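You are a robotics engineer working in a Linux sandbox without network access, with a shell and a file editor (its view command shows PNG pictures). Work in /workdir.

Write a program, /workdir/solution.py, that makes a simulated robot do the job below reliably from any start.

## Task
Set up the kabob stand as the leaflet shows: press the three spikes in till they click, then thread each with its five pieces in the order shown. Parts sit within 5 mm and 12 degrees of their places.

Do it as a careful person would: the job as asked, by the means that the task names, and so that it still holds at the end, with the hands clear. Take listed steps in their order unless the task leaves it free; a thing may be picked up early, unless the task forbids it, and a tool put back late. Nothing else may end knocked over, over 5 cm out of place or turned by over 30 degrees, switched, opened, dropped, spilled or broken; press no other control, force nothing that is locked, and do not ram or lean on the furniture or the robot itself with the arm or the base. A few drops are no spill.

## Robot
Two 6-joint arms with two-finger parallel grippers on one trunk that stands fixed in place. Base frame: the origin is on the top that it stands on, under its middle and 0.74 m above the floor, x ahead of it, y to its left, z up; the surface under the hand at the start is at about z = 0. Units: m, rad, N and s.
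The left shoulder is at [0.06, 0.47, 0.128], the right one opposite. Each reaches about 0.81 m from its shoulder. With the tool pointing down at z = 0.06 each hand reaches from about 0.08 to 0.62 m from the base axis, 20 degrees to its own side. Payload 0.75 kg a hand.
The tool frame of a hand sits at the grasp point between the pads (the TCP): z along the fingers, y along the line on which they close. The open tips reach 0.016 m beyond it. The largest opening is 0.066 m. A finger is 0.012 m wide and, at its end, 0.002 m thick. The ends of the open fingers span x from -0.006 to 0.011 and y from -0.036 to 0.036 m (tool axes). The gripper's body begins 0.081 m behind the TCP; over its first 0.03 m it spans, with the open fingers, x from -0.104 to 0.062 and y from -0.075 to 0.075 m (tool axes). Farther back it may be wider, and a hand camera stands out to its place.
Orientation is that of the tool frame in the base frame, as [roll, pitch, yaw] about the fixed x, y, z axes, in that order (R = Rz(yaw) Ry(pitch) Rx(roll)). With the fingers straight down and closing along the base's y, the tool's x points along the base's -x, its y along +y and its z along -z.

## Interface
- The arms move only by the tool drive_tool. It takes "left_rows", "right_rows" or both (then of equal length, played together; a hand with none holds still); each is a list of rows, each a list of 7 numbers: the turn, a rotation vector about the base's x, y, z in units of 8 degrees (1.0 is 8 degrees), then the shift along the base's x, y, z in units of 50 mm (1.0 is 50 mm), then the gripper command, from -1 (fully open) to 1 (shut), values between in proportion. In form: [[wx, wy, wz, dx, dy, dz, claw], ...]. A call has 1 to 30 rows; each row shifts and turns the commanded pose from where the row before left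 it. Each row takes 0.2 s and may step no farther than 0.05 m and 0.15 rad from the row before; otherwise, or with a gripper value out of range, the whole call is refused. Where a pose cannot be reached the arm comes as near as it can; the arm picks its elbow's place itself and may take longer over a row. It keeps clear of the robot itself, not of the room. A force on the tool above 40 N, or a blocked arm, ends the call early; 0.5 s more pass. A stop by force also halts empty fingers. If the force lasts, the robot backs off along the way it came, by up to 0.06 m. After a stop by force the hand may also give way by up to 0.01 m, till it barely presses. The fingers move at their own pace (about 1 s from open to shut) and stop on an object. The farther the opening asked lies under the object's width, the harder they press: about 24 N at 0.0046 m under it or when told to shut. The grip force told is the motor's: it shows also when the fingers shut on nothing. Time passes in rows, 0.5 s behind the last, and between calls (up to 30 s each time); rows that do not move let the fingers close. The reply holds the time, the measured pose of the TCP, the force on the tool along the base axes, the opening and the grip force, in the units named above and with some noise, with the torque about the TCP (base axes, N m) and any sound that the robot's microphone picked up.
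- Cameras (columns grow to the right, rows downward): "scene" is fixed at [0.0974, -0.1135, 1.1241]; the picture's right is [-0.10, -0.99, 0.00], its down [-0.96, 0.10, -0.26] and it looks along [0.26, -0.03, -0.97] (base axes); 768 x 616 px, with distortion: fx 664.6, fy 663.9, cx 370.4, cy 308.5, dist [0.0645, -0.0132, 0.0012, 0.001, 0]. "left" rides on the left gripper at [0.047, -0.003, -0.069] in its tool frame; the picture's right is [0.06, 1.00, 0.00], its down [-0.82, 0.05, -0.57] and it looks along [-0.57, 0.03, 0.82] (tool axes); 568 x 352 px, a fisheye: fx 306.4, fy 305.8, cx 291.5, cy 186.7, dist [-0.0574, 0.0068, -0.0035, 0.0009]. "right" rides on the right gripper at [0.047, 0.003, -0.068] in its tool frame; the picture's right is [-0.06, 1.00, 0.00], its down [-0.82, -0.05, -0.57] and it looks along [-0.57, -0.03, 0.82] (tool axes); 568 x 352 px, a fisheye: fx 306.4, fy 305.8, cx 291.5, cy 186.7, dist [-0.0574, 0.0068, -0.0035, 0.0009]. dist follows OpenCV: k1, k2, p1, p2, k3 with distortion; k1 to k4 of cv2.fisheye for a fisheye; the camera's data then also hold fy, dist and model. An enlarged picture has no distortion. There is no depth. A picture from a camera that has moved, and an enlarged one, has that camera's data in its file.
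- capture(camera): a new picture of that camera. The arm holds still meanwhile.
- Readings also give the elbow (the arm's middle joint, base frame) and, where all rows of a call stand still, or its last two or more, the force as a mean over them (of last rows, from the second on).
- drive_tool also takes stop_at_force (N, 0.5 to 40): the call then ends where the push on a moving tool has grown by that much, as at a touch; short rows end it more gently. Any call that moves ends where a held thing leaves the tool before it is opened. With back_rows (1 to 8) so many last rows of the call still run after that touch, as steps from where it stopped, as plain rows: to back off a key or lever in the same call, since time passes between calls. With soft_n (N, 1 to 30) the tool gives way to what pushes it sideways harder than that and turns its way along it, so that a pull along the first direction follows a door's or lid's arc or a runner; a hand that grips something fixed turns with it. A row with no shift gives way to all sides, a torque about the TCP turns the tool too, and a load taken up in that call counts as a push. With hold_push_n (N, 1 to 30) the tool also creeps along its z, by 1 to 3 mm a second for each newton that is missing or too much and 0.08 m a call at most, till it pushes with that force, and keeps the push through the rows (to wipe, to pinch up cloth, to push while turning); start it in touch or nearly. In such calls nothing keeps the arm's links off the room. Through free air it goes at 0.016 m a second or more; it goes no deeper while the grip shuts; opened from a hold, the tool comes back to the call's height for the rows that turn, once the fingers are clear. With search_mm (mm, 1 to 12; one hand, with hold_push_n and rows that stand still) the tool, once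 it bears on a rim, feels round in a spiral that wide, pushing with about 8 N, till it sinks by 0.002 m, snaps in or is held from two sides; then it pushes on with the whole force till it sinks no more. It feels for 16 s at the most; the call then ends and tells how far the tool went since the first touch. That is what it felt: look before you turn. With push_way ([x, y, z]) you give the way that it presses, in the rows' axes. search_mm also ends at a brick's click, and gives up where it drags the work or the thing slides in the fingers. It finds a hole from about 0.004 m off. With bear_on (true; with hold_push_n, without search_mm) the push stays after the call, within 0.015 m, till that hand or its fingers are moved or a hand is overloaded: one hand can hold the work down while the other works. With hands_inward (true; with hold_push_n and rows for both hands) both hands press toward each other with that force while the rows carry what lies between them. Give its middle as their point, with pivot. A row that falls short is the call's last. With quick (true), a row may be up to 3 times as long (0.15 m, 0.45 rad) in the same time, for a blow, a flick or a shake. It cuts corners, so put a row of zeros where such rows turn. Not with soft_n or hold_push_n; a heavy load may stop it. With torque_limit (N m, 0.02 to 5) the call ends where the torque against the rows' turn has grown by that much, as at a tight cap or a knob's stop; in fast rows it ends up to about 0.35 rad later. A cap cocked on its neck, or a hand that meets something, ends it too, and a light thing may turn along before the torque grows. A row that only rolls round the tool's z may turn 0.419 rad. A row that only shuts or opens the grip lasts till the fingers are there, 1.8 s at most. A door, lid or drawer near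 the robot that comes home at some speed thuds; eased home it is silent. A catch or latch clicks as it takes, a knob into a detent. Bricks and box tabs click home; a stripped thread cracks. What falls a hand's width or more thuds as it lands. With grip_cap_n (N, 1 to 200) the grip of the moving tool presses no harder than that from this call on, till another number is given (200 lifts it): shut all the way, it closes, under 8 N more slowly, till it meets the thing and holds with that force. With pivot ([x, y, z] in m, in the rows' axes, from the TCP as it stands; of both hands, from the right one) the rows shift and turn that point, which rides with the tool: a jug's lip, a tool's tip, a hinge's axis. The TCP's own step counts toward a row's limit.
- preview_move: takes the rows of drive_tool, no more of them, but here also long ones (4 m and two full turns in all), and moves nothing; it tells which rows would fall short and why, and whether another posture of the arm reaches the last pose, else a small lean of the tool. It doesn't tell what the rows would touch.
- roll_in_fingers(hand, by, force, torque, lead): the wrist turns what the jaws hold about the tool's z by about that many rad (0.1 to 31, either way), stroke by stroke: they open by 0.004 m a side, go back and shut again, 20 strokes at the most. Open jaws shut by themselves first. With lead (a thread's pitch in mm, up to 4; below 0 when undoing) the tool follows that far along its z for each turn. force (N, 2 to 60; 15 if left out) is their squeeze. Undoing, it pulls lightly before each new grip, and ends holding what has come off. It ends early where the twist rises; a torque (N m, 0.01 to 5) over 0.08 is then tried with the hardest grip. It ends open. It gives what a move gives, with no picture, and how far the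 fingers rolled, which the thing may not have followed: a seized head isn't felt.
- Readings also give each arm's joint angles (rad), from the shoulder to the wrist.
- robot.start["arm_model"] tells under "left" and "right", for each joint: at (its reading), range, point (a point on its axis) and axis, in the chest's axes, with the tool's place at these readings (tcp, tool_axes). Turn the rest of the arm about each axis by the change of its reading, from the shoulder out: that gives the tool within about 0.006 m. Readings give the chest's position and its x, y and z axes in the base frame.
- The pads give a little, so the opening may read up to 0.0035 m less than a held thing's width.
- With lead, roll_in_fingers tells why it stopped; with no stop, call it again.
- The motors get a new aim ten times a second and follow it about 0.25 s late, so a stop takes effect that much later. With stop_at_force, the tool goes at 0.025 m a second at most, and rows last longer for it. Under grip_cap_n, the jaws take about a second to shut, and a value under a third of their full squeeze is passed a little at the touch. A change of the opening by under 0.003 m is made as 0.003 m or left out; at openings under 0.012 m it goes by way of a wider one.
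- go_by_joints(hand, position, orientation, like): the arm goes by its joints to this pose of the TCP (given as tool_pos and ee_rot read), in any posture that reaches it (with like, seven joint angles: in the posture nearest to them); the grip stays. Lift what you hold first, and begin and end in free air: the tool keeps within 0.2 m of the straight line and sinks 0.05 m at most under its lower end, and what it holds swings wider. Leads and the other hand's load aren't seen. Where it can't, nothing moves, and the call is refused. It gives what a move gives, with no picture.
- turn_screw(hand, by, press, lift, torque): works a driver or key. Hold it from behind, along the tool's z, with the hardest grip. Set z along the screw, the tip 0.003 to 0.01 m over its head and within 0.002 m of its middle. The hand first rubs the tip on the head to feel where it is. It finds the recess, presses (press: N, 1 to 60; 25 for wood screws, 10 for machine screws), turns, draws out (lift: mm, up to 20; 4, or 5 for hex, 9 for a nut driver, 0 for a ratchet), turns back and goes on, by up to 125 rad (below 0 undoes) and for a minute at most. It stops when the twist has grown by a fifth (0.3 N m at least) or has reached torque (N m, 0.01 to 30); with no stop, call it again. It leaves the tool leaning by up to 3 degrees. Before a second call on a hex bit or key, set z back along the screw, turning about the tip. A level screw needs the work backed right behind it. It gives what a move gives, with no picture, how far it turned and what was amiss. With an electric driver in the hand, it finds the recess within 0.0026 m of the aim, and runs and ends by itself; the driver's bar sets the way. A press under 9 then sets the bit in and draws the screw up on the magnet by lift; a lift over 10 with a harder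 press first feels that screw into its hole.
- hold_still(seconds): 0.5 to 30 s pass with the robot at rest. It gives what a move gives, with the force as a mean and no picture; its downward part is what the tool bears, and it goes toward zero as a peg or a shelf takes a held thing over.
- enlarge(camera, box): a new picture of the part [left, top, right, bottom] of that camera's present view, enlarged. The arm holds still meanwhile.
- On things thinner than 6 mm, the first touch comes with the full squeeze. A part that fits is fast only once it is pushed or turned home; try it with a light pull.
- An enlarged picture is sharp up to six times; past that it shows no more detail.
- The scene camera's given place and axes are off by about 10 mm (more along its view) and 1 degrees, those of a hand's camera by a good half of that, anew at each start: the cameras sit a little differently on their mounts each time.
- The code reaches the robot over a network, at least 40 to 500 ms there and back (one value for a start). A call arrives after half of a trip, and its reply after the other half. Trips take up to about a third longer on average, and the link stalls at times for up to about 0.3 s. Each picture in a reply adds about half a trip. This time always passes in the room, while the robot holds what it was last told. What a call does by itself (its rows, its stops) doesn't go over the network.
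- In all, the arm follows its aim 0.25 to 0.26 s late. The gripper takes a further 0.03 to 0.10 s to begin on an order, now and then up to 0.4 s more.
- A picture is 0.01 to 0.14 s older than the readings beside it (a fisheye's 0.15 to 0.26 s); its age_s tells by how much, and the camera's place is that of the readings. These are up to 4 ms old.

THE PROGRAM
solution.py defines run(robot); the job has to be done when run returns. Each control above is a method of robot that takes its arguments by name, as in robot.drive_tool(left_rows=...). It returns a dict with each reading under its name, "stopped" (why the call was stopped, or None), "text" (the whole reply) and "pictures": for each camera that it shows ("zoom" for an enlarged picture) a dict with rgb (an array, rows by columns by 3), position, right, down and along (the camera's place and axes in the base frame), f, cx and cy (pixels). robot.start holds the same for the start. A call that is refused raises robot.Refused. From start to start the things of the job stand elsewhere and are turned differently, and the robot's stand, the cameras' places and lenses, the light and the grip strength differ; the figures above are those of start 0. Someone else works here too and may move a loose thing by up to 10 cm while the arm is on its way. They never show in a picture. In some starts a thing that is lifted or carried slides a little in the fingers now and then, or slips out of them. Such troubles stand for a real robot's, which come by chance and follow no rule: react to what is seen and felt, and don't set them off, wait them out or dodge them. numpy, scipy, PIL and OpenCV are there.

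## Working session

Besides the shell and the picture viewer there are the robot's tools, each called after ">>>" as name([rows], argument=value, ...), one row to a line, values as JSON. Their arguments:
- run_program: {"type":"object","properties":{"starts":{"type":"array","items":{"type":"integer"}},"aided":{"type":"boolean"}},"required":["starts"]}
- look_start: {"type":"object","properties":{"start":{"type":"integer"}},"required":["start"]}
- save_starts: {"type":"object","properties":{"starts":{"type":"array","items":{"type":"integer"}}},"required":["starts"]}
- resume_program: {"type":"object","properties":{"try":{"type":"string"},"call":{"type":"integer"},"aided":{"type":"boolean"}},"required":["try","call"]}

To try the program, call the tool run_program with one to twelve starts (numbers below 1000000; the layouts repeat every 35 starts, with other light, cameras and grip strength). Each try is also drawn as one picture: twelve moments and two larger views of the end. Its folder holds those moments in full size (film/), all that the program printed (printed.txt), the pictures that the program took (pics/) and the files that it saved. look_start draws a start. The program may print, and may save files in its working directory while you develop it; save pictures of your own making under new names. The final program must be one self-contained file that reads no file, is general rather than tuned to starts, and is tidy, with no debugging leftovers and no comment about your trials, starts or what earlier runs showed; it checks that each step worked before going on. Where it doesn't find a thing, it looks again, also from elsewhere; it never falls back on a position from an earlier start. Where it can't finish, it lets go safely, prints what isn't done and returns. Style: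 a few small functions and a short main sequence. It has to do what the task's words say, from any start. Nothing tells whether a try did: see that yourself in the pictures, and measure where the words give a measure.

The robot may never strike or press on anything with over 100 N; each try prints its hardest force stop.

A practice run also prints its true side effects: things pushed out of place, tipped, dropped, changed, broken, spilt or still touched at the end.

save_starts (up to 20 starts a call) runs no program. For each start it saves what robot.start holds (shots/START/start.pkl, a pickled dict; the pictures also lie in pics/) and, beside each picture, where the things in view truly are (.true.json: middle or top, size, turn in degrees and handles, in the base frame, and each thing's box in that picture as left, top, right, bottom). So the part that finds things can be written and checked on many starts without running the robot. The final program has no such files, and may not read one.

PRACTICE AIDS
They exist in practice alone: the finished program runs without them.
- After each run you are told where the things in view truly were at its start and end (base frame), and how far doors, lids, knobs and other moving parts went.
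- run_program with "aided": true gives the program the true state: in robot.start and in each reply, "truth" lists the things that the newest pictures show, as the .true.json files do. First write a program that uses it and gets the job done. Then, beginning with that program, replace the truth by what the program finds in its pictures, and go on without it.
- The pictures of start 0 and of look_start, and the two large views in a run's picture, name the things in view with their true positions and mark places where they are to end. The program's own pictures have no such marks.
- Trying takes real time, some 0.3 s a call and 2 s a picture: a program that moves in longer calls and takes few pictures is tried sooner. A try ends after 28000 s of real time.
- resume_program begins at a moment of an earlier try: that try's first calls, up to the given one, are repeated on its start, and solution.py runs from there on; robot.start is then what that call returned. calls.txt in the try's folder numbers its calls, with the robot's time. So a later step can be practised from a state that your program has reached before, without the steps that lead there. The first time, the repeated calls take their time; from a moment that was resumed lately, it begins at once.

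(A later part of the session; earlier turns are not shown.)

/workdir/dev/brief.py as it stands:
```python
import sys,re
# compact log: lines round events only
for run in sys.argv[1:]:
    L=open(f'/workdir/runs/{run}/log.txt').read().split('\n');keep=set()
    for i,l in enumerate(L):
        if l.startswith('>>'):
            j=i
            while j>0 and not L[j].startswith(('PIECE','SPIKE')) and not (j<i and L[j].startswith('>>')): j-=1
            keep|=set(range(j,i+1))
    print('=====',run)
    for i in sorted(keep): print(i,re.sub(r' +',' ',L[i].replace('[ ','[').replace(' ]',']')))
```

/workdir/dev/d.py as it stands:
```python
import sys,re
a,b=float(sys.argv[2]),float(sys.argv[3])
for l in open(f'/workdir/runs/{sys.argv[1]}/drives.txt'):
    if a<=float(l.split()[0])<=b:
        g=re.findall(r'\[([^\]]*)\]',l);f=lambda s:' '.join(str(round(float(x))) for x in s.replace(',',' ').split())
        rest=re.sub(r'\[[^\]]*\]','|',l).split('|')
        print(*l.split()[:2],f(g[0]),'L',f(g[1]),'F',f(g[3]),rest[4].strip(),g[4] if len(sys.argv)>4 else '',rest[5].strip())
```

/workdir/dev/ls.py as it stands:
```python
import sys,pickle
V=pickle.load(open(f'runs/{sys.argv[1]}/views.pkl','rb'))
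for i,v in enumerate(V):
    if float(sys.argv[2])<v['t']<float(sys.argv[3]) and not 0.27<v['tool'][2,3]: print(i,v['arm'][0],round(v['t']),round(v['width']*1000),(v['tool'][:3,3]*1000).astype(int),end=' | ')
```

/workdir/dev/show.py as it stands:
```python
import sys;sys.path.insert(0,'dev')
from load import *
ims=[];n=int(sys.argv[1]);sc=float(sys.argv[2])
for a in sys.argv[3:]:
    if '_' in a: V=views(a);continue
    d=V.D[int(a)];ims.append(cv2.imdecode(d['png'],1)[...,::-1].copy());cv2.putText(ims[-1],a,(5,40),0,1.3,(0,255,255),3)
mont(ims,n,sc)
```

```bash
cd /workdir && cat src/60_steps.py
```

```text
# ---------------------------------------------------------------- looking closely

def righted(T, slack):
    """The same lie with the axis pointing up, and just upright if it is within the slack (rad) of that."""
    T = T @ pose(R=turn([np.pi * (T[2, 2] < 0), 0, 0]))
    return pose(T[:3, 3], turn(bearing(T[:3, 0]) * UP)) if T[2, 2] > np.cos(slack) else T


def refit(arm, view, kind, T):
    """The pose, near the expected one, of a thing at the fingers. Shade hides colours there, so edges alone count."""
    if kind == "spike":
        found = fit_spike(view, T, 0.005)
        return found if found[1] > 0.5 else fit_spike(view, T, 0.015)
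    H, shut, ball = inv(arm.tool) @ T, arm.opening == 0, kind in BALLS
    view = copy(view).unhide() if shut else copy(view)
    view.T, squash = inv(arm.tool) @ view.T, np.diag([1, SQUASH if shut and kind == "meatball" else 1, 1])

    def search(shifts, rolls, pitches, askew):
        spread = [0.004, 0.002 if shut else 0.004, 0.004] + ([0.01] * 3 if ball else [askew, 0.12, askew])
        return [fit(lambda P: piece_edges(view, kind, P, squash), nudged(H, np.array(x)), spread, (0.004, 0.002, 0.001))
                for x in product(shifts, [0], shifts, rolls, [0] if ball else pitches, [0])]

    def merit(found):
        return found[1] - 0.3 * norm(turn_between(H, found[0])) - 20 * norm((H - found[0])[:3, 3])

    found = search([0], [0], [0], 0.02)
    if found[0][1] < 0.9:
        found += search((0, -0.007, 0.007), [0], (0, -0.35, 0.35), 0.02)
    if max(found, key=merit)[1] < 0.8 and not ball:
        found += search((0, -0.007, 0.007), (0, -0.3, 0.3), (0, -0.35, 0.35), 0.15)
    P, agreement = max(found, key=merit)
    return arm.tool @ (follow_hole(view, kind, P, squash) if ball else P), agreement


def follow_hole(view, kind, H, squash):
    """A ball's outline does not tell its lie: turn it, chiefly about the line between the pads, to where its hole shows."""
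    turns, between_pads = lattice((0.4, 1.6, 0), 0.04), np.eye(3)[1]
    attitudes = np.array([turn(vector) @ H[:3, :3] for vector in turns[:, :2] @ [np.cross(between_pads, H[:3, 2]), between_pads]])
    darkness = hole_darkness(view, kind, H[:3, 3], attitudes, squash) - 0.2 * norm(turns, axis=1)
    return pose(H[:3, 3], attitudes[darkness.argmax()]) if darkness.max() > 0.25 else H


def inspect_piece(table, arm, piece):
    """Look at a piece from nearby, from several sides unless it plainly stands upright; gives it anew, with its lie."""
    turn_to(table.arms, arm).opening = OPEN
    kind, near, seen, views = piece.kind, piece.place, None, []
    for swing, back in ((0, 0.11), (0.4, 0.22), (-0.4, 0.22)):
        arm.face(near, swing, back)
        note_pieces(table, [arm.look(near, 0.14)], 0.2)
        piece = min((p for p in table.pieces if p.kind == kind), key=lambda p: norm(p.place - near) - 0.05 * p.score)
        if norm(piece.place - near) > 0.15:
            continue
        if norm(piece.place - near) > 0.03:
            near, views = piece.place, []
            arm.face(near, swing, back)
        views = views[-1:] + [table.hide_others(arm.look(piece.place, 0.055))]
        T, agreement = pose_of_piece(views, kind, piece.place)
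        turned, darkness = turn_to_hole(views[-1], kind, T) if kind in BALLS else (T, 1)
        dbg('  inspect', arm.name, kind, len(views), T[:3, 3].round(3), turned[:3, 2].round(2), round(agreement, 2), round(darkness, 2))
        if agreement > 0.6:
            seen, near, piece.axis_known = piece, T[:3, 3], darkness > 0.25
            piece.T = righted(turned if piece.axis_known else T, 0.25 if kind in BALLS else 0.12)
            sunk = min(piece.cloud[:, 2].min(), 0)
            piece.T[:3, 3] = views[-1].on_level(views[-1].pixels(near), near[2] - sunk)
            piece.score, piece.seen_by, piece.view = 4.0, arm, views[-1]
            if piece.axis_known and (piece.T[2, 2] > 0.999 and agreement > 0.75 or len(views) > 1):
                break
    if seen not in table.pieces:
        raise Trouble(f"a {kind} is not where it was seen")
    seen.score = 1.0
    seen.view.hide(seen.cloud)
    return seen


def inspect_spike(table, arm, spike):
    turn_to(table.arms, arm).opening = OPEN
    for swing in (0, 0.3, -0.3):
        arm.face(spike.place, swing, 0.22)
        T, agreement = fit_spike(arm.look([spike.place, spike.place + 0.1 * UP], 0.04), spike.T, 0.02)
        dbg('  inspect spike', arm.name, (T[:3, 3] - spike.place).round(4), T[:3, 2].round(3), round(agreement, 2))
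        if agreement > 0.6:
            spike.T, spike.seen_by = righted(T, 0.15), arm
            return
    raise Trouble("a spike is not where it was seen")


def holds(arm, kind):
    """Whether the fingers are shut as far apart as that kind of thing is wide."""
    sizes = 2 * (BODY[kind].max(0) if kind in BODY else np.array([SHAFT_R]))
    return arm.opening == 0 and 0.5 * sizes.min() < arm.width < sizes.max() + 0.0015


def see_in_hand(arm, kind, also=()):
    """Measure where a thing sits in the hand; gives the picture, which also takes in some other points."""
    view = arm.look([*at(arm.tool @ arm.held, CLOUD[kind][:60:3]), *also], 0.022)
    T, agreement = refit(arm, view, kind, arm.tool @ arm.held)
    dbg('  in hand', ((inv(arm.tool) @ T - arm.held)[:3, 3] * 1000).round(1), np.degrees(turn_between(arm.held, inv(arm.tool) @ T)).round(1), round(agreement, 2), arm.width)
    if not holds(arm, kind) or agreement < 0.4 and kind != "spike":
        raise Trouble(f"the {kind} has left its place in the hand")
    if agreement > 0.4:
        arm.held = inv(arm.tool) @ T
    view.hide(at(T, CLOUD[kind]))
    return view


def is_seated(table, arm, index, kind):
    """Whether a piece of this kind is seen to lie on top of a spike's stack."""
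    seat = table.seat(index, len(table.stacks[index]) - 1)
    for swing in (0, 0.3, -0.3):
        arm.face(seat[:3, 3], swing, 0.2)
        starts = [moved(seat, d) for d in np.r_[np.eye(3), -np.eye(3)] * 0.003]
        T, agreement = best_fit([arm.look(seat[:3, 3], 0.04)], kind, starts, (0.004, 0.1))
        dbg('  seated', ((T - seat)[:3, 3] * 1000).round(1), np.degrees(turn_between(seat, T)).round(1), round(agreement, 2))
        if agreement > 0.55 and norm((T - seat)[:3, 3]) < 0.01:
            return True
    return False


# ---------------------------------------------------------------- handling

GRIP = {"spike": 200.0, "meatball": 3.5, "zucchini": 6.0, "onion": 6.0, "tomato": 5.0, "paneer": 5.0}
PRESS_LIMIT = 34.0


def come_over(arm, kind, T, height):
    """Come from above to a height over a pose; a spike's length is passed on the way."""
    arm.travel(moved(T, UP * (SPIKE_LENGTH + 0.01 if kind == "spike" else 0.06)), 0.005)
    if not arm.lower(moved(T, UP * height), 0.04):
        raise Trouble(f"the {arm.name} hand's way down is blocked")


def lift(arm, top):
    """Draw the hand straight up to a height, gently at first; friction would make it start off toward the shoulder."""
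    T, step, outward = arm.tool, 0.015, 0.0035 * level(arm.polar(arm.tool)[0])
    for _ in range(12):
        if arm.tool[2, 3] > top - 0.015:
            return
        arm.drive([moved(T, outward + UP * (min(arm.tool[2, 3] + step, top) - T[2, 3]))], 0.02)
        step, outward = min(2 * step, 0.05), 0


def close_on(arm, kind):
    """Shut the fingers. One that rubs on something stops short of a piece; the hand then eases upward."""
    arm.grip(0, GRIP[kind])
    for _ in range(3 * (kind in BODY)):
        if arm.width > 2 * BODY[kind].max():
            dbg('  ease', arm.width, arm.force)
            arm.drive([moved(arm.tool, 0.005 * UP)], rest=4)
    if not holds(arm, kind):
        raise Trouble(f"the fingers did not close on the {kind}")


def take(table, thing, plan):
    """Grip a thing, lift it and see how it sits in the hand."""
    arm, kind = plan.arm, thing.kind
    arm.opening = opening_for(kind)
    come_over(arm, kind, plan.tool, 0.025 if kind == "spike" else 0.04)
    T, agreement = refit(arm, arm.look(thing.cloud[::5], 0.02), kind, thing.T)
    shift = T[:3, 3] - thing.place
    dbg('  pregrasp', (shift * 1000).round(1), round(agreement, 2))
    if agreement < 0.5 or norm(shift) > 0.015:
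        raise Trouble(f"the {kind} has moved")
    G, thing.T = moved(plan.tool, shift), moved(plan.frame if plan.direct else thing.T, shift)
    arm.settle(moved(G, UP * (arm.tool - G)[2, 3]), 0.0015)
    if not arm.lower(G, 0.013) and arm.tool[2, 3] > G[2, 3] + 0.004:
        table.fixtures = np.r_[table.fixtures, at(arm.tool, FINGER_TIP + np.outer([-1, 1], [0, arm.opening / 2 + 0.002, 0]))]
        raise Trouble(f"the fingers met something beside the {kind}")
    close_on(arm, kind)
    dbg('  grip', ((arm.tool - G)[:3, 3] * 1000).round(1), arm.width, arm.reply[arm.name + '_grip_force'])
    arm.held = inv(arm.tool) @ thing.T
    arm.held[1, 3] = 0
    lift(arm, G[2, 3] + 0.065)
    see_in_hand(arm, kind)


def let_go(arm, kind):
    """Open the hand and draw it clear."""
    arm.grip(opening_for(kind))
    lift(arm, TRAVEL_Z - 0.02)


def plug_in(arm, T):
    """Lower the held spike into a hole, feeling for the hole if the foot lands on its rim."""
    arm.settle(moved(T, 0.034 * UP), 0.001)
    if not arm.lower(moved(T, 0.004 * UP), 0.005) and (arm.tool - T)[2, 3] > 0.012:
        arm.drive([], rest=5, hold_push_n=8, search_mm=7, push_way=[0, 0, -1])
        dbg('  searched', ((arm.tool - T)[:3, 3] * 1000).round(1), arm.reply['stopped'])
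    return (arm.tool - T)[2, 3] < 0.012


def set_down(arm, kind, T):
    come_over(arm, kind, T, 0.035)
    if kind == "spike":
        plug_in(arm, T)
    else:
        arm.lower(T, 0.012)
    let_go(arm, kind)


def stand_spike(table, arm, spike, index):
    """Stand the held spike in a socket; each further go comes from another side."""
    for _ in range(5):
        seat, socket = table.seat(index, -1), socket_row(table.pan)[index]
        put = plan_put(table, arm, spike, headings("spike", seat), inv(arm.held))
        if not put:
            break
        come_over(arm, "spike", put[1], 0.035)
        view = see_in_hand(arm, "spike", [socket, socket + 0.12 * UP]).unhide()
        starts = socket + lattice((0.02, 0.02, 0), 0.005)
        found, agreement = fit_socket(view, starts, view.not_blue)
        if agreement < 0.8:  # glare bleaches the pan
            found, agreement = fit_socket(view, starts, view.edgy)
        dbg('  socket', ((found - socket) * 1000).round(1), round(agreement, 2))
        if agreement > 0.6:
            table.pan[:2] += 0.5 * (found - socket)[:2]
            if plug_in(arm, moved(put[2], found - socket) @ inv(arm.held)):
                return
        arm.failed.append(put[1])
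        lift(arm, put[1][2, 3] + 0.07)
    raise Trouble("the spike does not get into its socket")


def press_home(arm):
    """Press the held spike down until it clicks, giving way to what pushes the hand sideways; then take the push back."""
    start, sent = arm.tool, np.zeros(6)
    for _ in range(25):
        step = np.r_[arm.force * [2e-4, 2e-4, 0] - 0.004 * UP, turn_between(arm.tool, start)]
        if arm.drive([nudged(arm.tool, step)], 0.005, rest=1):
            return arm.unload()
        sent += step
        if arm.clicked or arm.force[2] > PRESS_LIMIT:
            break
    dbg('  pressed', arm.clicked, arm.force, arm.tool[:3, 3].round(4))
    arm.drive([nudged(arm.tool, np.r_[(arm.tool - start)[:3, 3], turn_between(start, arm.tool)] - sent)], 0.01, rest=1)
    dbg('  eased', arm.force, arm.tool[:3, 3].round(4))


def aim_at_tip(arm, kind, over, spike):
    """Measure the held piece and, from two places, the spike's tip; gives the tip's offset."""
    tip, views = at(spike, SPIKE_LENGTH * UP), []
    arm.travel(max((over @ inv(arm.held) @ pose([0, aside, 0]) for aside in (-0.035, 0.035)), key=arm.leeway), 0.006)
    for _ in range(2):
        views.append(see_in_hand(arm, kind, [tip - 0.045 * UP]))
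        arm.settle(over @ inv(arm.held), 0.002)
    shift, agreement = fit_tip(views, spike)
    dbg('  tip', (shift * 1000).round(1), round(agreement, 2))
    if agreement < 0.6:
        raise Trouble("the spike is not where it was")
    return shift


def enters(arm, kind, over):
    """Lower the held piece over the tip; true if it got there without being pushed about in the fingers."""
    before = arm.held
    arm.settle(over, 0.0008)
    lowered = arm.lower(moved(over, -0.024 * UP), 0.013) and arm.lower(moved(over, -0.055 * UP), 0.008)
    see_in_hand(arm, kind)
    return lowered and norm((arm.held - before)[:3, 3]) < 0.004 and norm(turn_between(before, arm.held)) < 0.45


def thread(table, arm, piece, index):
    """Bring the held piece down over a spike and let it go there."""
    kind, spike = piece.kind, table.seat(index, -1)
    seats = headings(kind, table.seat(index, len(table.stacks[index]) - 1))
    for _ in range(1 if kind == "paneer" else 3):  # a cube that the tip has rolled over looks as before
        put = plan_put(table, arm, piece, seats, inv(arm.held))
        if not put:
            break
        bottom = put[1] @ arm.held
        over = pose(at(spike, (SPIKE_LENGTH + half_height(kind) + 0.033) * UP), bottom[:3, :3])
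        shift = aim_at_tip(arm, kind, over, spike)
        over, bottom = moved(over, shift) @ inv(arm.held), moved(bottom, shift) @ inv(arm.held)
        dbg('  thread', arm.name, np.degrees(angles_of(over)).round(), 'drop', round((bottom @ arm.held - put[2])[2, 3] - shift[2], 3))
        if enters(arm, kind, over):
            others, opening = table.obstacles(piece) + shift, opening_for(kind)
            rest = next(z for z in np.arange(0, 0.2, 0.005) if z > 0.06 or room(arm, moved(bottom, z * UP), opening, others) > 0.002)
            arm.lower(moved(bottom, rest * UP), 0.025)
            table.pan[:2] += 0.3 * shift[:2]
            return let_go(arm, kind)
        arm.failed.append(put[1])
        lift(arm, over[2, 3])
    raise Trouble(f"the {kind} does not go onto its spike")
```

>>> run_program(starts=[1106,1114])

```text
start 1106: the program ran to its end; ended at 2313 s after 1576 calls; force stops 0; side effects: none; picture: runs/031_start1106/film.png
truly, at the start (base frame, m): iron drip pan middle [0.398, 0.144, 0.013], turned -92.0 degrees; zucchini wheel middle [0.488, -0.063, 0.014], turned -97.0 degrees; beef meatball middle [0.588, 0.582, 0.016], turned 156.0 degrees; red onion wheel middle [0.255, 0.039, 0.009], turned 58.0 degrees; paneer cube middle [0.494, 0.336, 0.013], turned 14.0 degrees; yellow tomato middle [0.417, -0.305, 0.015], turned 32.0 degrees; red onion wheel middle [0.39, -0.135, 0.013], turned -88.0 degrees; paneer cube middle [0.479, 0.666, 0.013], turned -74.0 degrees; yellow tomato middle [0.134, -0.237, 0.015], turned 32.0 degrees; zucchini wheel middle [0.428, -0.045, 0.014], turned -101.0 degrees; beef meatball middle [0.42, 0.495, 0.028], turned -88.0 degrees; zucchini wheel middle [0.287, -0.226, 0.014],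 turned 128.0 degrees; beef meatball middle [0.257, 0.597, 0.028], turned -128.0 degrees; red onion wheel middle [0.671, -0.128, 0.009], turned 54.0 degrees; paneer cube middle [0.289, 0.658, 0.013], turned 118.0 degrees; yellow tomato middle [0.491, -0.121, 0.019], turned 75.0 degrees
truly, at the end (base frame, m): iron drip pan middle [0.398, 0.144, 0.013], turned -92.0 degrees; zucchini wheel middle [0.398, 0.144, 0.11], turned 30.0 degrees; beef meatball middle [0.398, 0.144, 0.136], turned 53.0 degrees; red onion wheel middle [0.399, 0.143, 0.038], turned 65.0 degrees; paneer cube middle [0.396, 0.064, 0.111], turned 88.0 degrees; yellow tomato middle [0.396, 0.064, 0.138], turned 39.0 degrees; red onion wheel middle [0.396, 0.064, 0.09], turned -134.0 degrees; paneer cube middle [0.401, 0.223, 0.111], turned 179.0 degrees; yellow tomato middle [0.398, 0.144, 0.085], turned 113.0 degrees; zucchini wheel middle [0.401, 0.224, 0.039], turned -131.0 degrees; beef meatball middle [0.397, 0.063, 0.065], turned -54.0 degrees; zucchini wheel middle [0.396, 0.064, 0.039], turned 82.0 degrees; beef meatball middle [0.4, 0.224, 0.065], turned 120.0 degrees; red onion wheel middle [0.401, 0.224, 0.09], turned 116.0 degrees; paneer cube middle [0.398, 0.144, 0.058], turned 89.0 degrees; yellow tomato middle [0.4, 0.224, 0.138], turned 118.0 degrees
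the zucchini has moved
a zucchini is not where it was seen; looking again
the zucchini has left its place in the hand
the fingers did not close on the zucchini
the onion has left its place in the hand
done: three spikes clicked in, five pieces seen seated on each

start 1114: the program ran to its end; ended at 1620 s after 1373 calls; force stops 0; side effects: none; picture: runs/031_start1114/film.png
truly, at the start (base frame, m): iron drip pan middle [0.376, -0.168, 0.013], turned -90.0 degrees; zucchini wheel middle [0.488, -0.413, 0.014], turned -97.0 degrees; beef meatball middle [0.219, 0.164, 0.028], turned -47.0 degrees; red onion wheel middle [0.314, -0.464, 0.013], turned 95.0 degrees; paneer cube middle [0.244, 0.024, 0.025], turned -124.0 degrees; yellow tomato middle [0.161, -0.313, 0.015], turned -138.0 degrees; red onion wheel middle [0.39, -0.485, 0.013], turned -88.0 degrees; paneer cube middle [0.337, -0.02, 0.015], turned 166.0 degrees; yellow tomato middle [0.439, -0.648, 0.015], turned 26.0 degrees; zucchini wheel middle [0.597, -0.399, 0.01], turned 104.0 degrees; beef meatball middle [0.379, 0.114, 0.028], turned -94.0 degrees; zucchini wheel middle [0.707, -0.429, 0.01], turned 161.0 degrees; beef meatball middle [0.492, 0.308, 0.016], turned 70.0 degrees; red onion wheel middle [0.475, -0.558, 0.013], turned -162.0 degrees; paneer cube middle [0.274, -0.152, 0.013], turned 100.0 degrees; yellow tomato middle [0.509, -0.618, 0.015], turned -88.0 degrees
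truly, at the end (base frame, m): iron drip pan middle [0.376, -0.168, 0.013], turned -90.0 degrees; zucchini wheel middle [0.376, -0.168, 0.11], turned -98.0 degrees; beef meatball middle [0.377, -0.169, 0.136], turned -51.0 degrees; red onion wheel middle [0.376, -0.089, 0.09], turned 173.0 degrees; paneer cube middle [0.376, -0.168, 0.058], turned -180.0 degrees; yellow tomato middle [0.375, -0.089, 0.138], turned 123.0 degrees; red onion wheel middle [0.376, -0.168, 0.038], turned -32.0 degrees; paneer cube middle [0.376, -0.248, 0.111], turned 90.0 degrees; yellow tomato middle [0.377, -0.249, 0.138], turned 123.0 degrees; zucchini wheel middle [0.376, -0.088, 0.039], turned 138.0 degrees; beef meatball middle [0.377, -0.248, 0.065], turned -88.0 degrees; zucchini wheel middle [0.376, -0.249, 0.039], turned -132.0 degrees; beef meatball middle [0.376, -0.089, 0.065], turned -36.0 degrees; red onion wheel middle [0.376, -0.248, 0.09], turned -72.0 degrees; paneer cube middle [0.376, -0.088, 0.111], turned 90.0 degrees; yellow tomato middle [0.376, -0.169, 0.085], turned -11.0 degrees
the zucchini has moved
the right arm was stopped on its way: stopped in row 6 (right hand): the held thing left the tool; the commanded pose is now the measured one
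the fingers met something beside the tomato
done: three spikes clicked in, five pieces seen seated on each
```

View /workdir/runs/031_start1106/film.png

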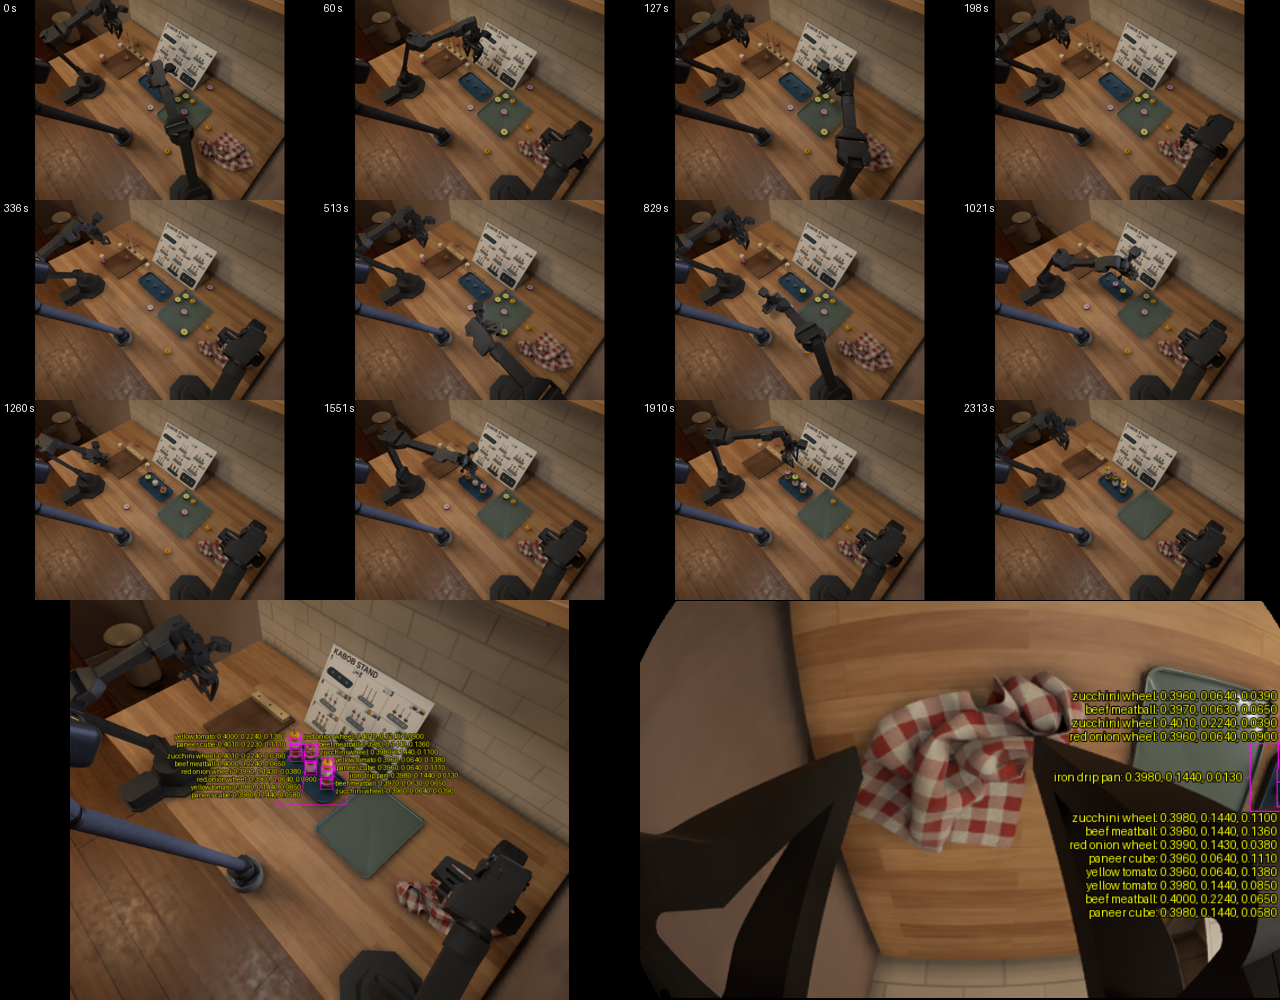

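```bash
cd /workdir && python3 dev/brief.py 031_start1106 031_start1114 | cut -c1-170 | head -120
```

```text
===== 031_start1106
31 PIECE 0 0 zucchini right [9. 40. 0.] direct 516.6
32  pregrasp [0.5 -2.2 3.6] 0.19
33 >> the zucchini has moved
34  inspect right zucchini 1 [0.277 -0.24 0.019] [-0.06 0.76 0.64] 0.08 1
35  inspect right zucchini 2 [0.278 -0.234 0.018] [0.1 0.04 0.99] 0.05 1
36  inspect right zucchini 2 [0.293 -0.234 0.016] [-0.08 0.05 1. ] 0.03 1
37 >> a zucchini is not where it was seen; looking again
39 PIECE 0 0 zucchini right [79. 40. 0.] direct 664.2
40  pregrasp [-0.6 0.5 3.3] 0.99
41  grip [-1.5 0.3 -1.2] 0.0403 5.3
42  in hand [-1.3 0.2 1.1] [-1.4 -6.2 1.2] 0.36 0.0
43 >> the zucchini has left its place in the hand
72 PIECE 0 2 zucchini left [-20. 30. 0.] direct 939.6
73  pregrasp [0.2 0.9 2.4] 0.99
74  ease 0.0483 [-1.45 3.76 3.2]
75  ease 0.0479 [-0.72 2.34 0.76]
76  ease 0.0464 [-1.26 1.57 -0.5]
77 >> the fingers did not close on the zucchini
128 PIECE 2 0 onion right [83. 34. 0.] direct 1356.4
129  pregrasp [-0.9 0.8 2.6] 0.99
130  grip [0.8 0.5 0.2] 0.038 5.5
131  in hand [-7.4 0.4 -8.4] [11.1 20.8 5.8] 0.53 0.011
132  in hand [-1.9 -0.9 0.9] [2.1 -1.2 -3.6] 0.47 0.0004
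133 >> the onion has left its place in the hand
239 PIECE 4 2 tomato left [-30. 25. 0.] direct 2239.7
240  pregrasp [0.9 -2.2 -3.1] 0.98
241  grip [0.8 1.2 -2.5] 0.0319 3.6
242  in hand [-0.8 0.2 1.1] [2.1 2.3 -1.] 0.93 0.0323
243  in hand [0.7 -0.4 -0.] [-4.1 0. 2.1] 0.93 0.0323
244  in hand [-0.7 0.1 0.1] [0. 0. -0.] 0.92 0.0323
245  tip [0.5 0.1 1.3] 1.0
246  thread left [-1. 27. -2.] drop 0.002
247  in hand [-1.4 0.4 2.3] [0. -0. 0.] 0.85 0.0319
248  seated [0.8 -0.7 -0.8] [0.1 0.1 -0.1] 0.9
249 >> done: three spikes clicked in, five pieces seen seated on each
===== 031_start1114
52 PIECE 0 2 zucchini right [49. 34. 0.] direct 568.6
53  pregrasp [-0.3 0.3 -0.5] 0.15
54 >> the zucchini has moved
151 PIECE 3 1 zucchini right [-44. 25. -0.] direct 1208.4
152  pregrasp [-2.2 -2.9 4.2] 0.99
153  grip [-1.2 -0.5 -0.5] 0.0406 5.5
154  in hand [-0.8 -0.8 0.1] [0. 0.2 -0.] 1.0 0.0406
155 >> the right arm was stopped on its way: stopped in row 6 (right hand): the held thing left the tool; the commanded pose is now the measured one
204 PIECE 4 2 tomato right [130. 25. 0.] direct 1521.2
205  pregrasp [-1. 0.9 1.9] 1.0
206 >> the fingers met something beside the tomato
208 PIECE 4 2 tomato right [170. 25. 0.] direct 1558.1
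209  pregrasp [-2.6 0.5 2.4] 1.0
210  grip [-1.4 -0.3 -1.3] 0.0326 5.4
211  in hand [-1.1 -1.8 0.4] [2.1 -2.3 -1.] 1.0 0.0325
212  in hand [-0.1 1.5 0.5] [-2.1 2.3 0.9] 1.0 0.0325
213  in hand [-0.3 0. 0.2] [-0. -0. -0.] 1.0 0.0325
214  tip [1.7 2.5 1.6] 0.97
215  thread right [70. 26. 0.] drop 0.002
216  in hand [0.3 0.2 -0.1] [-0. -0. -0.] 0.98 0.0325
217  seated [-0.1 -0.7 0.9] [0.3 -0.2 0.1] 0.99
218 >> done: three spikes clicked in, five pieces seen seated on each
```

```bash
cd /workdir && sed -n 60,95p runs/031_start1106/log.txt | cut -c1-150; python3 dev/d.py 031_start1106 945 975 | cut -c1-190; python3 dev/ls.py 031_start1106 935 1010
```

```text
  in hand [-1.7  0.4  0.4] [-0.2 -0.4  0.2] 0.98 0.0369
  inspect left onion 1 [0.259 0.036 0.006] [-0.   -0.02  1.  ] 0.97 1
PIECE 0 1 onion left [ 2. 34. -0.] direct 857.9
  pregrasp [1.2 0.2 0.3] 1.0
  grip [ 0.1  1.2 -1. ] 0.038 5.5
  in hand [-0.9  0.  -0.2] [-0.1  0.2  0.1] 1.0 0.0376
  in hand [0.3 0.3 0.5] [ 0.  0. -0.] 1.0 0.0376
  in hand [-0.2 -0.1 -0.2] [ 0.   0.1 -0. ] 0.97 0.0376
  tip [-0.4  0.3  1.5] 1.0
  thread left [-2. 35.  0.] drop 0.018
  in hand [-0.6  0.1 -0.1] [-0. -7.  0.] 0.99 0.0372
  seated [ 1.7 -1.7 -1.5] [1.2 0.5 0. ] 0.98
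  inspect left zucchini 1 [ 0.431 -0.049  0.012] [ 0.01 -0.03  1.  ] 0.9 1
PIECE 0 2 zucchini left [-20.  30.   0.] direct 939.6
  pregrasp [0.2 0.9 2.4] 0.99
  ease 0.0483 [-1.45  3.76  3.2 ]
  ease 0.0479 [-0.72  2.34  0.76]
  ease 0.0464 [-1.26  1.57 -0.5 ]
>> the fingers did not close on the zucchini
  inspect left zucchini 1 [ 0.43  -0.05   0.011] [ 0.01 -0.02  1.  ] 0.91 1
PIECE 0 2 zucchini left [-2. 34. -0.] direct 991.3
  pregrasp [-0.3  2.   3.6] 1.0
  grip [ 0.2  1.  -1.2] 0.0414 4.5
  in hand [ 3.  -0.1  2. ] [  5.7   1.  -11.7] 0.96 0.0403
  in hand [-0.8  0.3  3.2] [ 0.2 -0.4 -0.1] 0.9 0.0403
  in hand [-0.4 -0.2 -0.5] [ 0.2 -0.1 -0.1] 0.92 0.0403
  tip [-0.4 -0.1  1.7] 0.96
  thread left [-27.  33.  15.] drop 0.002
  in hand [-0.8  0.7  0.5] [-6.7 -8.   1.8] 0.99 0.0384
  seated [ 2.2 -0.7 -1.8] [ 1.   0.5 -0.1] 0.95
  inspect left meatball 1 [0.427 0.493 0.027] [-0.05 -0.    1.  ] 0.91 1.06
PIECE 1 0 meatball left [-20.  30.   0.] direct 1080.1
  pregrasp [-1.   0.1  2.8] 0.79
  grip [-0.6  0.  -2.7] 0.0308 4.4
  in hand [ 0.   0.8 -1.3] [-4.  -2.3  2.3] 0.94 0.0308
  in hand [-0.1 -0.4  0.4] [-0. -0.  0.] 0.83 0.0308
945.6 l 424 -43 86 L 0 F -1 0 2 0.0559 0.1  
946.7 l 428 -42 77 L 0 F -4 7 -1 0.0559 0.1  
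947.9 l 430 -46 66 L 0 F 0 -1 1 0.0559 0.2  
949.0 l 429 -43 54 L 0 F 2 -3 0 0.0559 0.1  
950.3 l 429 -42 53 L 0 F 2 -4 1 0.0559 0.0  
952.2 l 430 -43 47 L 0 F -1 2 0 0.0559 0.1  
953.2 l 429 -42 35 L 0 F 0 -1 1 0.0559 0.0  
954.2 l 431 -42 26 L 0 F 0 -1 2 0.0559 0.2  
955.2 l 430 -41 24 L 0 F 0 0 2 0.0559 0.2  
961.5 l 432 -40 23 L 0 F -1 4 3 0.0483 5.4  
963.3 l 431 -40 23 L 0 F -1 2 1 0.0479 3.8  
965.7 l 427 -40 23 L 0 F -1 2 0 0.0464 4.4  
967.5 l 426 -40 23 L 0 F -2 3 -2 0.046 4.5  
969.1 l 426 -40 23 L 0 F 0 0 0 0.0551 0.1  
970.3 l 429 -44 41 L 0 F -1 0 -2 0.0551 0.0  
971.5 l 425 -39 58 L 0 F 0 -1 -4 0.0551 0.0  
973.1 l 427 -41 110 L 0 F 0 -2 -2 0.0551 0.1  
974.5 l 426 -43 180 L 0 F -3 7 -2 0.0551 0.1  
111 l 938 66 [350  55 240] | 112 l 940 66 [350  55 240] | 113 l 950 56 [428 -47  53] | 114 l 989 66 [354  52 251] | 115 l 991 66 [354  53 251] | 116 l 1001 54 [427 -48  54] | 
```

```bash
cd /workdir && cat src/30_arm.py
```

```text
# ---------------------------------------------------------------- the arms

FINGER = np.array([[0.007, -0.001, 0.017], [-0.007, -0.001, 0.017], [0.007, 0.003, 0.017], [-0.017, -0.001, -0.05],
                   [0.02, -0.001, -0.05], [0.02, 0.04, -0.05], [0.02, 0.06, -0.07], [-0.02, -0.001, -0.08]])


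class Arm:
    """One arm, moved and read in true poses: its readings are mended by a fitted error model."""

    def __init__(self, robot, name):
        self.robot, self.name, self.opening, self.clicked = robot, name, OPEN, False
        self.model = robot.start["arm_model"][name]
        self.chest = np.array(robot.start["chest position"])
        self.shoulder = self.chest + self.model["point"][1]
        self.errors = np.zeros(12)  # six joint offsets, then the camera's shift and turn on its mount
        self.offset = np.zeros(3)  # makes both arms agree on where the pan is
        self.failed = []  # tool poses at which a step went wrong
        self.held = None  # the pose, in the tool's axes, of what was gripped last
        self.take(robot.start)
        self.lens = robot.start["pictures"][name]
        self.mount = inv(self.told) @ camera_pose(self.lens)
        self.woods = [wood_colour(self.lens["rgb"])]

    def take(self, reply):
        self.reply = reply
        self.clicked |= any(sound in reply["text"].partition("heard")[2] for sound in ("snap", "click"))
        self.width, self.force = reply[self.name + "_width"], np.array(reply[self.name + "_wrist_force"])
        self.force = np.array(reply.get(self.name + "_mean force", self.force))
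        self.told = pose(reply[self.name + "_tool_pos"],
                         Rotation.from_euler("xyz", reply[self.name + "_ee_rot"]).as_matrix())
        self.joints, T = [], np.eye(4)
        for j in (0, 1, 3, 4, 5, 6):
            point, axis = self.chest + self.model["point"][j], np.array(self.model["axis"][j])
            self.joints.append((at(T, point), T[:3, :3] @ axis))
            T = T @ hinge(point, axis * (reply[self.name + "_joint angles"][j] - self.model["at"][j]))

    def bend(self, joints):
        T = pose(self.offset)
        for (point, axis), error in zip(joints, self.errors):
            T = T @ hinge(point, axis * error)
        return T

    def true_camera(self, joints, told):
        return self.bend(joints) @ told @ pose(self.errors[6:9], turn(self.errors[9:]))

    @property
    def tool(self):
        return self.bend(self.joints) @ self.told

    def enlarge(self, box):
        self.take(self.robot.hold_still(seconds=0.5))  # a picture is older than the readings beside it
        picture = self.robot.enlarge(camera=self.name, box=[float(b) for b in box])["pictures"]["zoom"]
        if box[2] - box[0] > 200 and self.told[2, 3] > 0.22 and self.width > 0.05:
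            self.woods.append(wood_colour(picture["rgb"]))
        view = View(picture, np.median(self.woods[-5:], 0))
        view.joints = self.joints
        view.T = self.true_camera(self.joints, view.told)
        for side in (1, -1):
            view.hide(at(self.tool, (FINGER + [0, self.width / 2, 0]) * [1, side, 1]))
        return view

    def look(self, points, margin):
        """An enlarged picture of these points and a margin (m) round them."""
        X = at(inv(self.true_camera(self.joints, self.told @ self.mount)), np.reshape(points, (-1, 3)))
        off_axis = np.arctan2(norm(X[:, :2], axis=1), X[:, 2])[:, None]
        q = unit(X[:, :2]) * off_axis * self.lens["f"] + [self.lens["cx"], self.lens["cy"]]
        size, pad = np.array(self.lens["rgb"].shape[1::-1]), margin / norm(X, axis=1)[:, None] * self.lens["f"]
        return self.enlarge(np.r_[np.clip((q - pad).min(0), 0, size - 40), np.clip((q + pad).max(0), 40, size)])

    def drive(self, path, pace=0.04, rest=0, **options):
        """Step through these poses, at most `pace` a row. Gives the reason if the robot stopped early."""
        bend, claw = self.bend(self.joints)[:3, :3], float(np.clip(1 - 2 * self.opening / OPEN, -1, 1))
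        rows, last = [], self.tool
        for T in path:
            shift, spin, last = T[:3, 3] - last[:3, 3], turn_between(last, T) @ bend, T
            n = int(max(norm(shift) / pace, norm(spin) / min(0.14, 5 * pace))) + 1
            rows += [[*map(float, np.r_[spin / np.radians(8), shift / 0.05] / n), claw]] * n
        rows += [[0.0] * 6 + [claw]] * rest
        for k in range(0, len(rows), 30):
            self.take(self.robot.drive_tool(**{self.name + "_rows": rows[k:k + 30]}, **options))
            if self.reply["stopped"]:
                return self.reply["stopped"]
        return None

    def unload(self):
        """Give way until the tool presses no harder than the joints' friction tells."""
        for _ in range(4):
            if self.force[2] > 4 or norm(self.force) > 9:
                self.drive([moved(self.tool, self.force * [0.0004, 0.0004, 0.0008])], 0.015, rest=2)

    def settle(self, T, within=0.001, tries=6):
        """Close in on a pose, sideways above all; friction holds the arm back, so it takes some goes."""
        for _ in range(tries):
            miss = norm((T - self.tool)[:3, 3] * [1, 1, min(0.15 + 100 * within, 1)])
            if miss < within and norm(turn_between(self.tool, T)) < 0.012 + 3 * within or self.drive([T], 0.02):
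                return

    def lower(self, T, step):
        """Come straight down to a pose in corrected steps. False where something holds the hand up."""
        lost = 0.0
        while lost < 0.06:
            height = self.tool[2, 3]
            left = height - T[2, 3]
            if left < 0.001 + 0.06 * min(step, 0.025):
                return True
            down = min(step, left, max(0.7 * left, 0.4 * step))
            stopped = self.drive([moved(T, UP * (left - down))], 0.015)
            short = down - (height - self.tool[2, 3])
            lost += short
            if stopped or self.force[2] > (6 if short > 0.5 * down else 10):
                break
        self.unload()
        return False

    def grip(self, opening, cap=None):
        self.opening = opening
        self.drive([], rest=3 if cap else 1, **({"grip_cap_n": cap} if cap else {}))

    def forearm(self, T):
        """Where elbow and wrist are with the tool at a pose."""
        wrist = at(T, [0, 0, -HAND_LENGTH]) - self.shoulder
        rise = np.arctan2(wrist[2], norm(wrist[:2])) + np.arccos(min(norm(wrist) / (2 * LINK), 1))
        return self.shoulder + [LINK * (level(bearing(wrist)) * np.cos(rise) + UP * np.sin(rise)), wrist]

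    def leeway(self, T):
        """How far (m, roughly) a pose lies within what reach, wrist joints and the room behind the elbow allow."""
        elbow, wrist = self.forearm(T) - self.shoulder
        way, along = level(bearing(wrist)), unit(wrist - elbow)
        sticks_out = (0.98 * elbow @ way - 0.2 * elbow[2]) * way[1] * np.sign(self.shoulder[1])
        x, y, z = along @ T[:3, :3]
        bend, roll = np.arccos(np.clip(z, -1, 1)), abs(np.arctan2(y, -x))
        return min(REACH - norm(wrist), 0.1 - sticks_out, 0.2 * (2.1 - bend), 0.1 * bend ** 2,
                   0.2 * max(2.7 - roll, 0.3 - bend), wrist @ level(bearing(T[:3, 3] - self.shoulder)) - 0.1)

    def polar(self, T):
        d = T[:3, 3] - self.shoulder
        heading, tilt, roll = angles_of(T)
        return np.array([bearing(d), norm(d[:2]), T[2, 3], wrap(heading - bearing(d)), tilt, roll])

    def from_polar(self, x):
        """The pose for polar values, shifted radially and if need be leant until the arm can take it."""
        for ease in np.arange(0, 1.1, 0.1):
            R = attitude(x[0] + x[3] * (1 - ease), x[4] + (0.4 - x[4]) * ease, x[5] * (1 - ease))
            for k in range(60 + int(200 * ease)):
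                T = pose(self.shoulder * [1, 1, 0] + (x[1] + 0.002 * k * (-1) ** k) * level(x[0]) + x[2] * UP, R)
                if self.leeway(T) > 0:
                    return T
        raise Trouble(f"the {self.name} arm cannot take a pose")

    @property
    def safe_z(self):
        return TRAVEL_Z + 0.025 * (self.opening == 0)

    def above(self, T):
        """The pose over T from which the hand may swing anywhere."""
        x = self.polar(T)
        x[1:3] = min(x[1], (TRAVEL_X - self.shoulder[0]) / max(np.cos(x[0]), 0.1)), max(x[2], self.safe_z)
        return self.from_polar(x)

    def swing(self, A, B):
        """Poses on an arc round the shoulder, from A to B."""
        a, b = self.polar(A), self.polar(B)
        n = int(np.max(abs(b - a) / [0.06, 0.035, 0.035, 0.07, 0.1, 0.1])) + 1
        return [self.from_polar(a + (b - a) * k / n) for k in range(1, n + 1)]

    def go(self, T, within=0.02):
        path = self.swing(self.tool, T)
        if self.drive(path, rest=1):
            raise Trouble(f"the {self.name} arm was stopped on its way: {self.reply['stopped']}")
        self.settle(path[-1], within, tries=4)
        if norm((path[-1] - self.tool)[:3, 3]) > 0.05 or norm(turn_between(self.tool, path[-1])) > 0.2:
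            raise Trouble(f"the {self.name} arm does not get where it is sent")

    def rise(self):
        if self.tool[2, 3] < self.safe_z - 0.015:
            self.go(self.above(self.tool), 0.012)

    def travel(self, T, within=0.02):
        self.rise()
        if T[2, 3] < self.safe_z - 0.015:
            self.go(self.above(T), 0.008)
        self.go(T, within)

    def park(self):
        rest = pose([0.25, 0.95 * self.shoulder[1], 0.28], attitude(0, 0))
        if norm((self.tool - rest)[:3, 3]) > 0.025:
            self.travel(rest)

    def face(self, target, swing=0.0, back=0.11, z=TRAVEL_Z, spin=0.0):
        """Go to a place from which the target lies in the free part of the camera's picture."""
        d = target - self.shoulder
        wish = np.array([min(norm(d[:2]), 0.62) - back, 0.5 * swing])
        places = product(np.arange(0.15, 0.53, 0.01), np.arange(-0.4, 0.41, 0.05))
        for radius, aside in sorted(places, key=lambda p: norm([p[0], 0.5 * p[1]] - wish)):
            place = self.shoulder * [1, 1, 0] + radius * level(bearing(d) + aside) + z * UP
            ahead = unit(target - place)
            side = unit(np.cross(level(bearing(d)), ahead))
            T = pose(place, np.c_[np.cross(side, ahead), side, ahead] @ turn(spin * UP) @ turn([0, 0.2, 0]))
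            if self.leeway(T) > 0 and place[0] < TRAVEL_X and norm(place[:2]) > 0.17:
                return self.travel(T)
        raise Trouble(f"the {self.name} arm found no place to look from")


def turn_to(arms, arm):
    """Clear the way for one arm."""
    for other in arms:
        if other is not arm:
            other.park()
    return arm
```

```bash
cd /workdir && python3 dev/show.py 3 0.55 031_start1106 112 113 116
```

```text
(no output)
```

View /tmp/m.png

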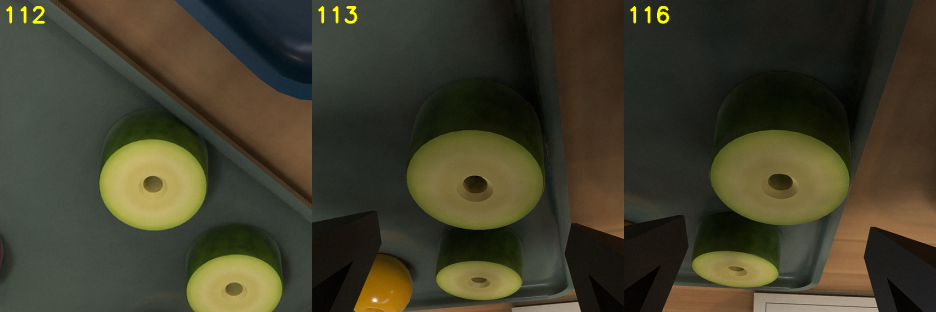

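```bash
cd /workdir && cat src/50_table.py; python3 dev/ls.py 031_start1106 505 665; sed -n 36,40p runs/031_start1106/log.txt
```

```text
# ---------------------------------------------------------------- what stands where

OUTER, MIDDLE = ("zucchini", "meatball", "onion", "paneer", "tomato"), ("onion", "paneer", "tomato", "zucchini", "meatball")
LAYERS = (OUTER, MIDDLE, OUTER)  # per spike from the bottom up, as on the leaflet
CLOUD = {kind: np.r_[body[::3], body[::6] * [0.5, 0.5, 1], body[:96:3] * [1, 1, 0]] for kind, body in BODY.items()}
CLOUD["paneer"] = lattice(2 * BODY["paneer"][-1], 0.01)
CLOUD["spike"] = np.concatenate([circle(COLLAR_R, 0, 12)] + [circle(SHAFT_R, z, 4) for z in np.linspace(0, SPIKE_LENGTH, 19)])
# per view: direction inward from the shoulder, distance from it, lean of the hand
SURVEY_VIEWS = [(0.1, 0.2, -0.25), (1.1, 0.22, -0.25), (1.3, 0.28, 0.1), (1.1, 0.42, 0.35), (0.55, 0.42, 0.35),
                (0.7, 0.28, 0.1), (0, 0.28, 0.1), (0, 0.42, 0.35)]


class Thing:
    """A piece or a spike at its pose, with how clearly it was seen."""

    def __init__(self, kind, T, score=1.0):
        self.kind, self.T, self.score = kind, T, score
        self.seen_by, self.view, self.axis_known = None, None, True

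    @property
    def place(self):
        return self.T[:3, 3]

    @property
    def cloud(self):
        return at(self.T, CLOUD[self.kind])


class Table:
    """The pan with what is on it, the loose things, and the fixtures that the hands keep clear of."""

    def __init__(self, arms, pan):
        self.arms, self.pan, self.leaflet = arms, pan, None
        self.stacks, self.pieces, self.spikes, self.spots = [[], [], []], [], [], []
        posts = [(np.zeros(3), 0.03, 0.4), (np.zeros(3), 0.06, 0.03)]
        posts += [(arm.shoulder * [1, 1, 0], *size) for arm in arms for size in ((0.105, 0.03), (0.075, 0.18))]
        self.fixtures = np.concatenate([foot + circle(radius, z, 32) for foot, radius, height in posts
                                        for z in np.arange(height, 0, -0.02)])

    def seat(self, index, layer):
        """Where the piece of this layer belongs; layer -1 is the spike."""
        heights = [2 * half_height(kind) for kind in LAYERS[index][:layer + 1]]
        z = SEATED_Z + sum(heights) - sum(heights[-1:]) / 2
        return pose(socket_row(self.pan)[index] + (z - SOCKET_Z) * UP, turn(self.pan[2] * UP))

    def stack(self, index):
        return [Thing(kind, self.seat(index, k - 1)) for k, kind in enumerate(self.stacks[index])]

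    def obstacles(self, but=None):
        rim = lattice((*PAN_SIZE[:2], 0), 0.008)
        rim = rim[(abs(rim[:, :2]) > np.array(PAN_SIZE[:2]) / 2 - 0.01).any(1)]
        pan = [at(pose([*self.pan[:2], PAN_SIZE[2]], turn(self.pan[2] * UP)), rim)]
        pan += [socket + circle(0.013, 0, 12) for socket in socket_row(self.pan)]
        things = self.pieces + self.spikes + [thing for index in range(3) for thing in self.stack(index)]
        return np.concatenate([self.fixtures] + pan + [thing.cloud for thing in things if thing is not but])

    def hide_others(self, view):
        """Mask the pieces that are threaded and those that are printed on the leaflet."""
        view.hide(self.leaflet)
        for index in range(3):
            for thing in self.stack(index)[1:]:
                view.hide(thing.cloud)
        return view


def look_round(arms, shift=0.0):
    """Pictures of the whole table from both hands."""
    views = []
    for arm in arms:
        turn_to(arms, arm).grip(OPEN)
        for inward, radius, lean in SURVEY_VIEWS:
            way = -(inward + shift) * np.sign(arm.shoulder[1])
            arm.travel(arm.from_polar([way, radius + 0.1 * shift, 0.29, 0, lean, 0]))
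            views.append(arm.enlarge([74, 0, 494, 190]))
    return views


def spot_pieces(view, kind, half):
    """Pieces of a kind in a picture, each as (agreement, pose)."""
    yaws = (0, 0.5, 1) if kind == "paneer" else (0,)
    found = [best_fit([view], kind, [pose(place, turn(UP * yaw)) for yaw in yaws], (0.009, 0.2))
             for place in blobs(view, kind, view.on_level(np.array(view.free.shape[::-1]) / 2, 0), half)]
    return [(agreement, pose(view.on_level(view.pixels(T[:3, 3]), half_height(kind) + 0.006), T[:3, :3]))
            for T, agreement in found]


def note_pieces(table, views, half=0.42):
    """Update the loose pieces: of each kind the clearest, as many as are not threaded yet."""
    found = [Thing(kind, T, agreement) for view in map(table.hide_others, views) for kind in BODY
             for agreement, T in spot_pieces(view, kind, half) if agreement > 0.3]
    for piece in table.pieces:
        piece.score *= 0.3 if any(view.shows(piece.cloud).all() for view in views) else 1
    found, table.pieces = found + table.pieces, []
    for piece in sorted(found, key=lambda p: -p.score):
        known = [p.kind for p in table.pieces] + sum(table.stacks, [])
        if known.count(piece.kind) < 3 and all(norm((piece.place - p.place)[:2]) > 0.03 for p in table.pieces):
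            table.pieces.append(piece)


def note_fixtures(table, views):
    """Find the leaflet, the rack and its spikes."""
    face = lattice((*LEAFLET_SIZE, 0), 0.014) + [0, LEAFLET_SIZE[1] / 2, 0]
    leaflet = leaflet_points(find_leaflet(views, table.pan), face[:, 0], face[:, 1])
    table.leaflet = leaflet.mean(0) + 0.92 * (leaflet - leaflet.mean(0))
    row, score = find_row(views, np.array([0.15, table.pan[1], RACK_Z]), 0.55, collar_score, RACK_GAP, 0.004)
    if score < 0.15:
        raise Trouble("the rack with the spikes is not seen")
    rack = at(pose(row.mean(0) - 0.003 * UP, turn(row_pose(row)[2] * UP)), lattice((0.21, 0.05, 0), 0.01))
    table.fixtures = np.r_[table.fixtures, leaflet, leaflet[::3] + [0.08, 0, 0], rack]
    table.spikes = [Thing("spike", pose(place)) for place in row]


def bare_spots(views):
    """Places between the two arms where the worktop itself shows."""
    spots = lattice((0.3, 0.48, 0), 0.03) + [0.27, 0, 0]
    discs = spots[:, None] + np.r_[circle(0.015, 0, 8), circle(0.035, 0, 16)]
    offs = []
    for view in views:
        off = (sample(colours(view.rgb), view.pixels(discs)) - wood_colour(view.rgb)) * [1, 1, 0.15]
        offs.append(np.where(view.shows(discs), norm(off, axis=2), 1))
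    return spots[np.min(offs, 0).max(1) < 0.09]
60 r 507 66 [ 235 -298  247] | 61 r 509 66 [ 235 -298  247] | 62 r 514 66 [ 151 -220  245] | 63 r 517 66 [ 151 -220  245] | 64 r 527 55 [ 287 -228   64] | 65 r 542 66 [ 239 -308  239] | 66 r 544 66 [ 238 -308  238] | 67 r 549 66 [ 151 -221  250] | 68 r 552 66 [ 151 -221  250] | 69 r 560 66 [ 215 -401  243] | 70 r 562 66 [ 215 -401  243] | 87 r 662 66 [ 286 -275  246] | 88 r 664 66 [ 286 -275  246] |   inspect right zucchini 2 [ 0.278 -0.234  0.018] [0.1  0.04 0.99] 0.05 1
  inspect right zucchini 2 [ 0.293 -0.234  0.016] [-0.08  0.05  1.  ] 0.03 1
>> a zucchini is not where it was seen; looking again
  inspect right zucchini 1 [ 0.365 -0.208  0.013] [0.02 0.02 1.  ] 0.96 1
PIECE 0 0 zucchini right [79. 40.  0.] direct 664.2
```

```bash
cd /workdir && python3 dev/show.py 3 0.5 031_start1106 63 64 65 67 69 87
```

```text
(no output)
```

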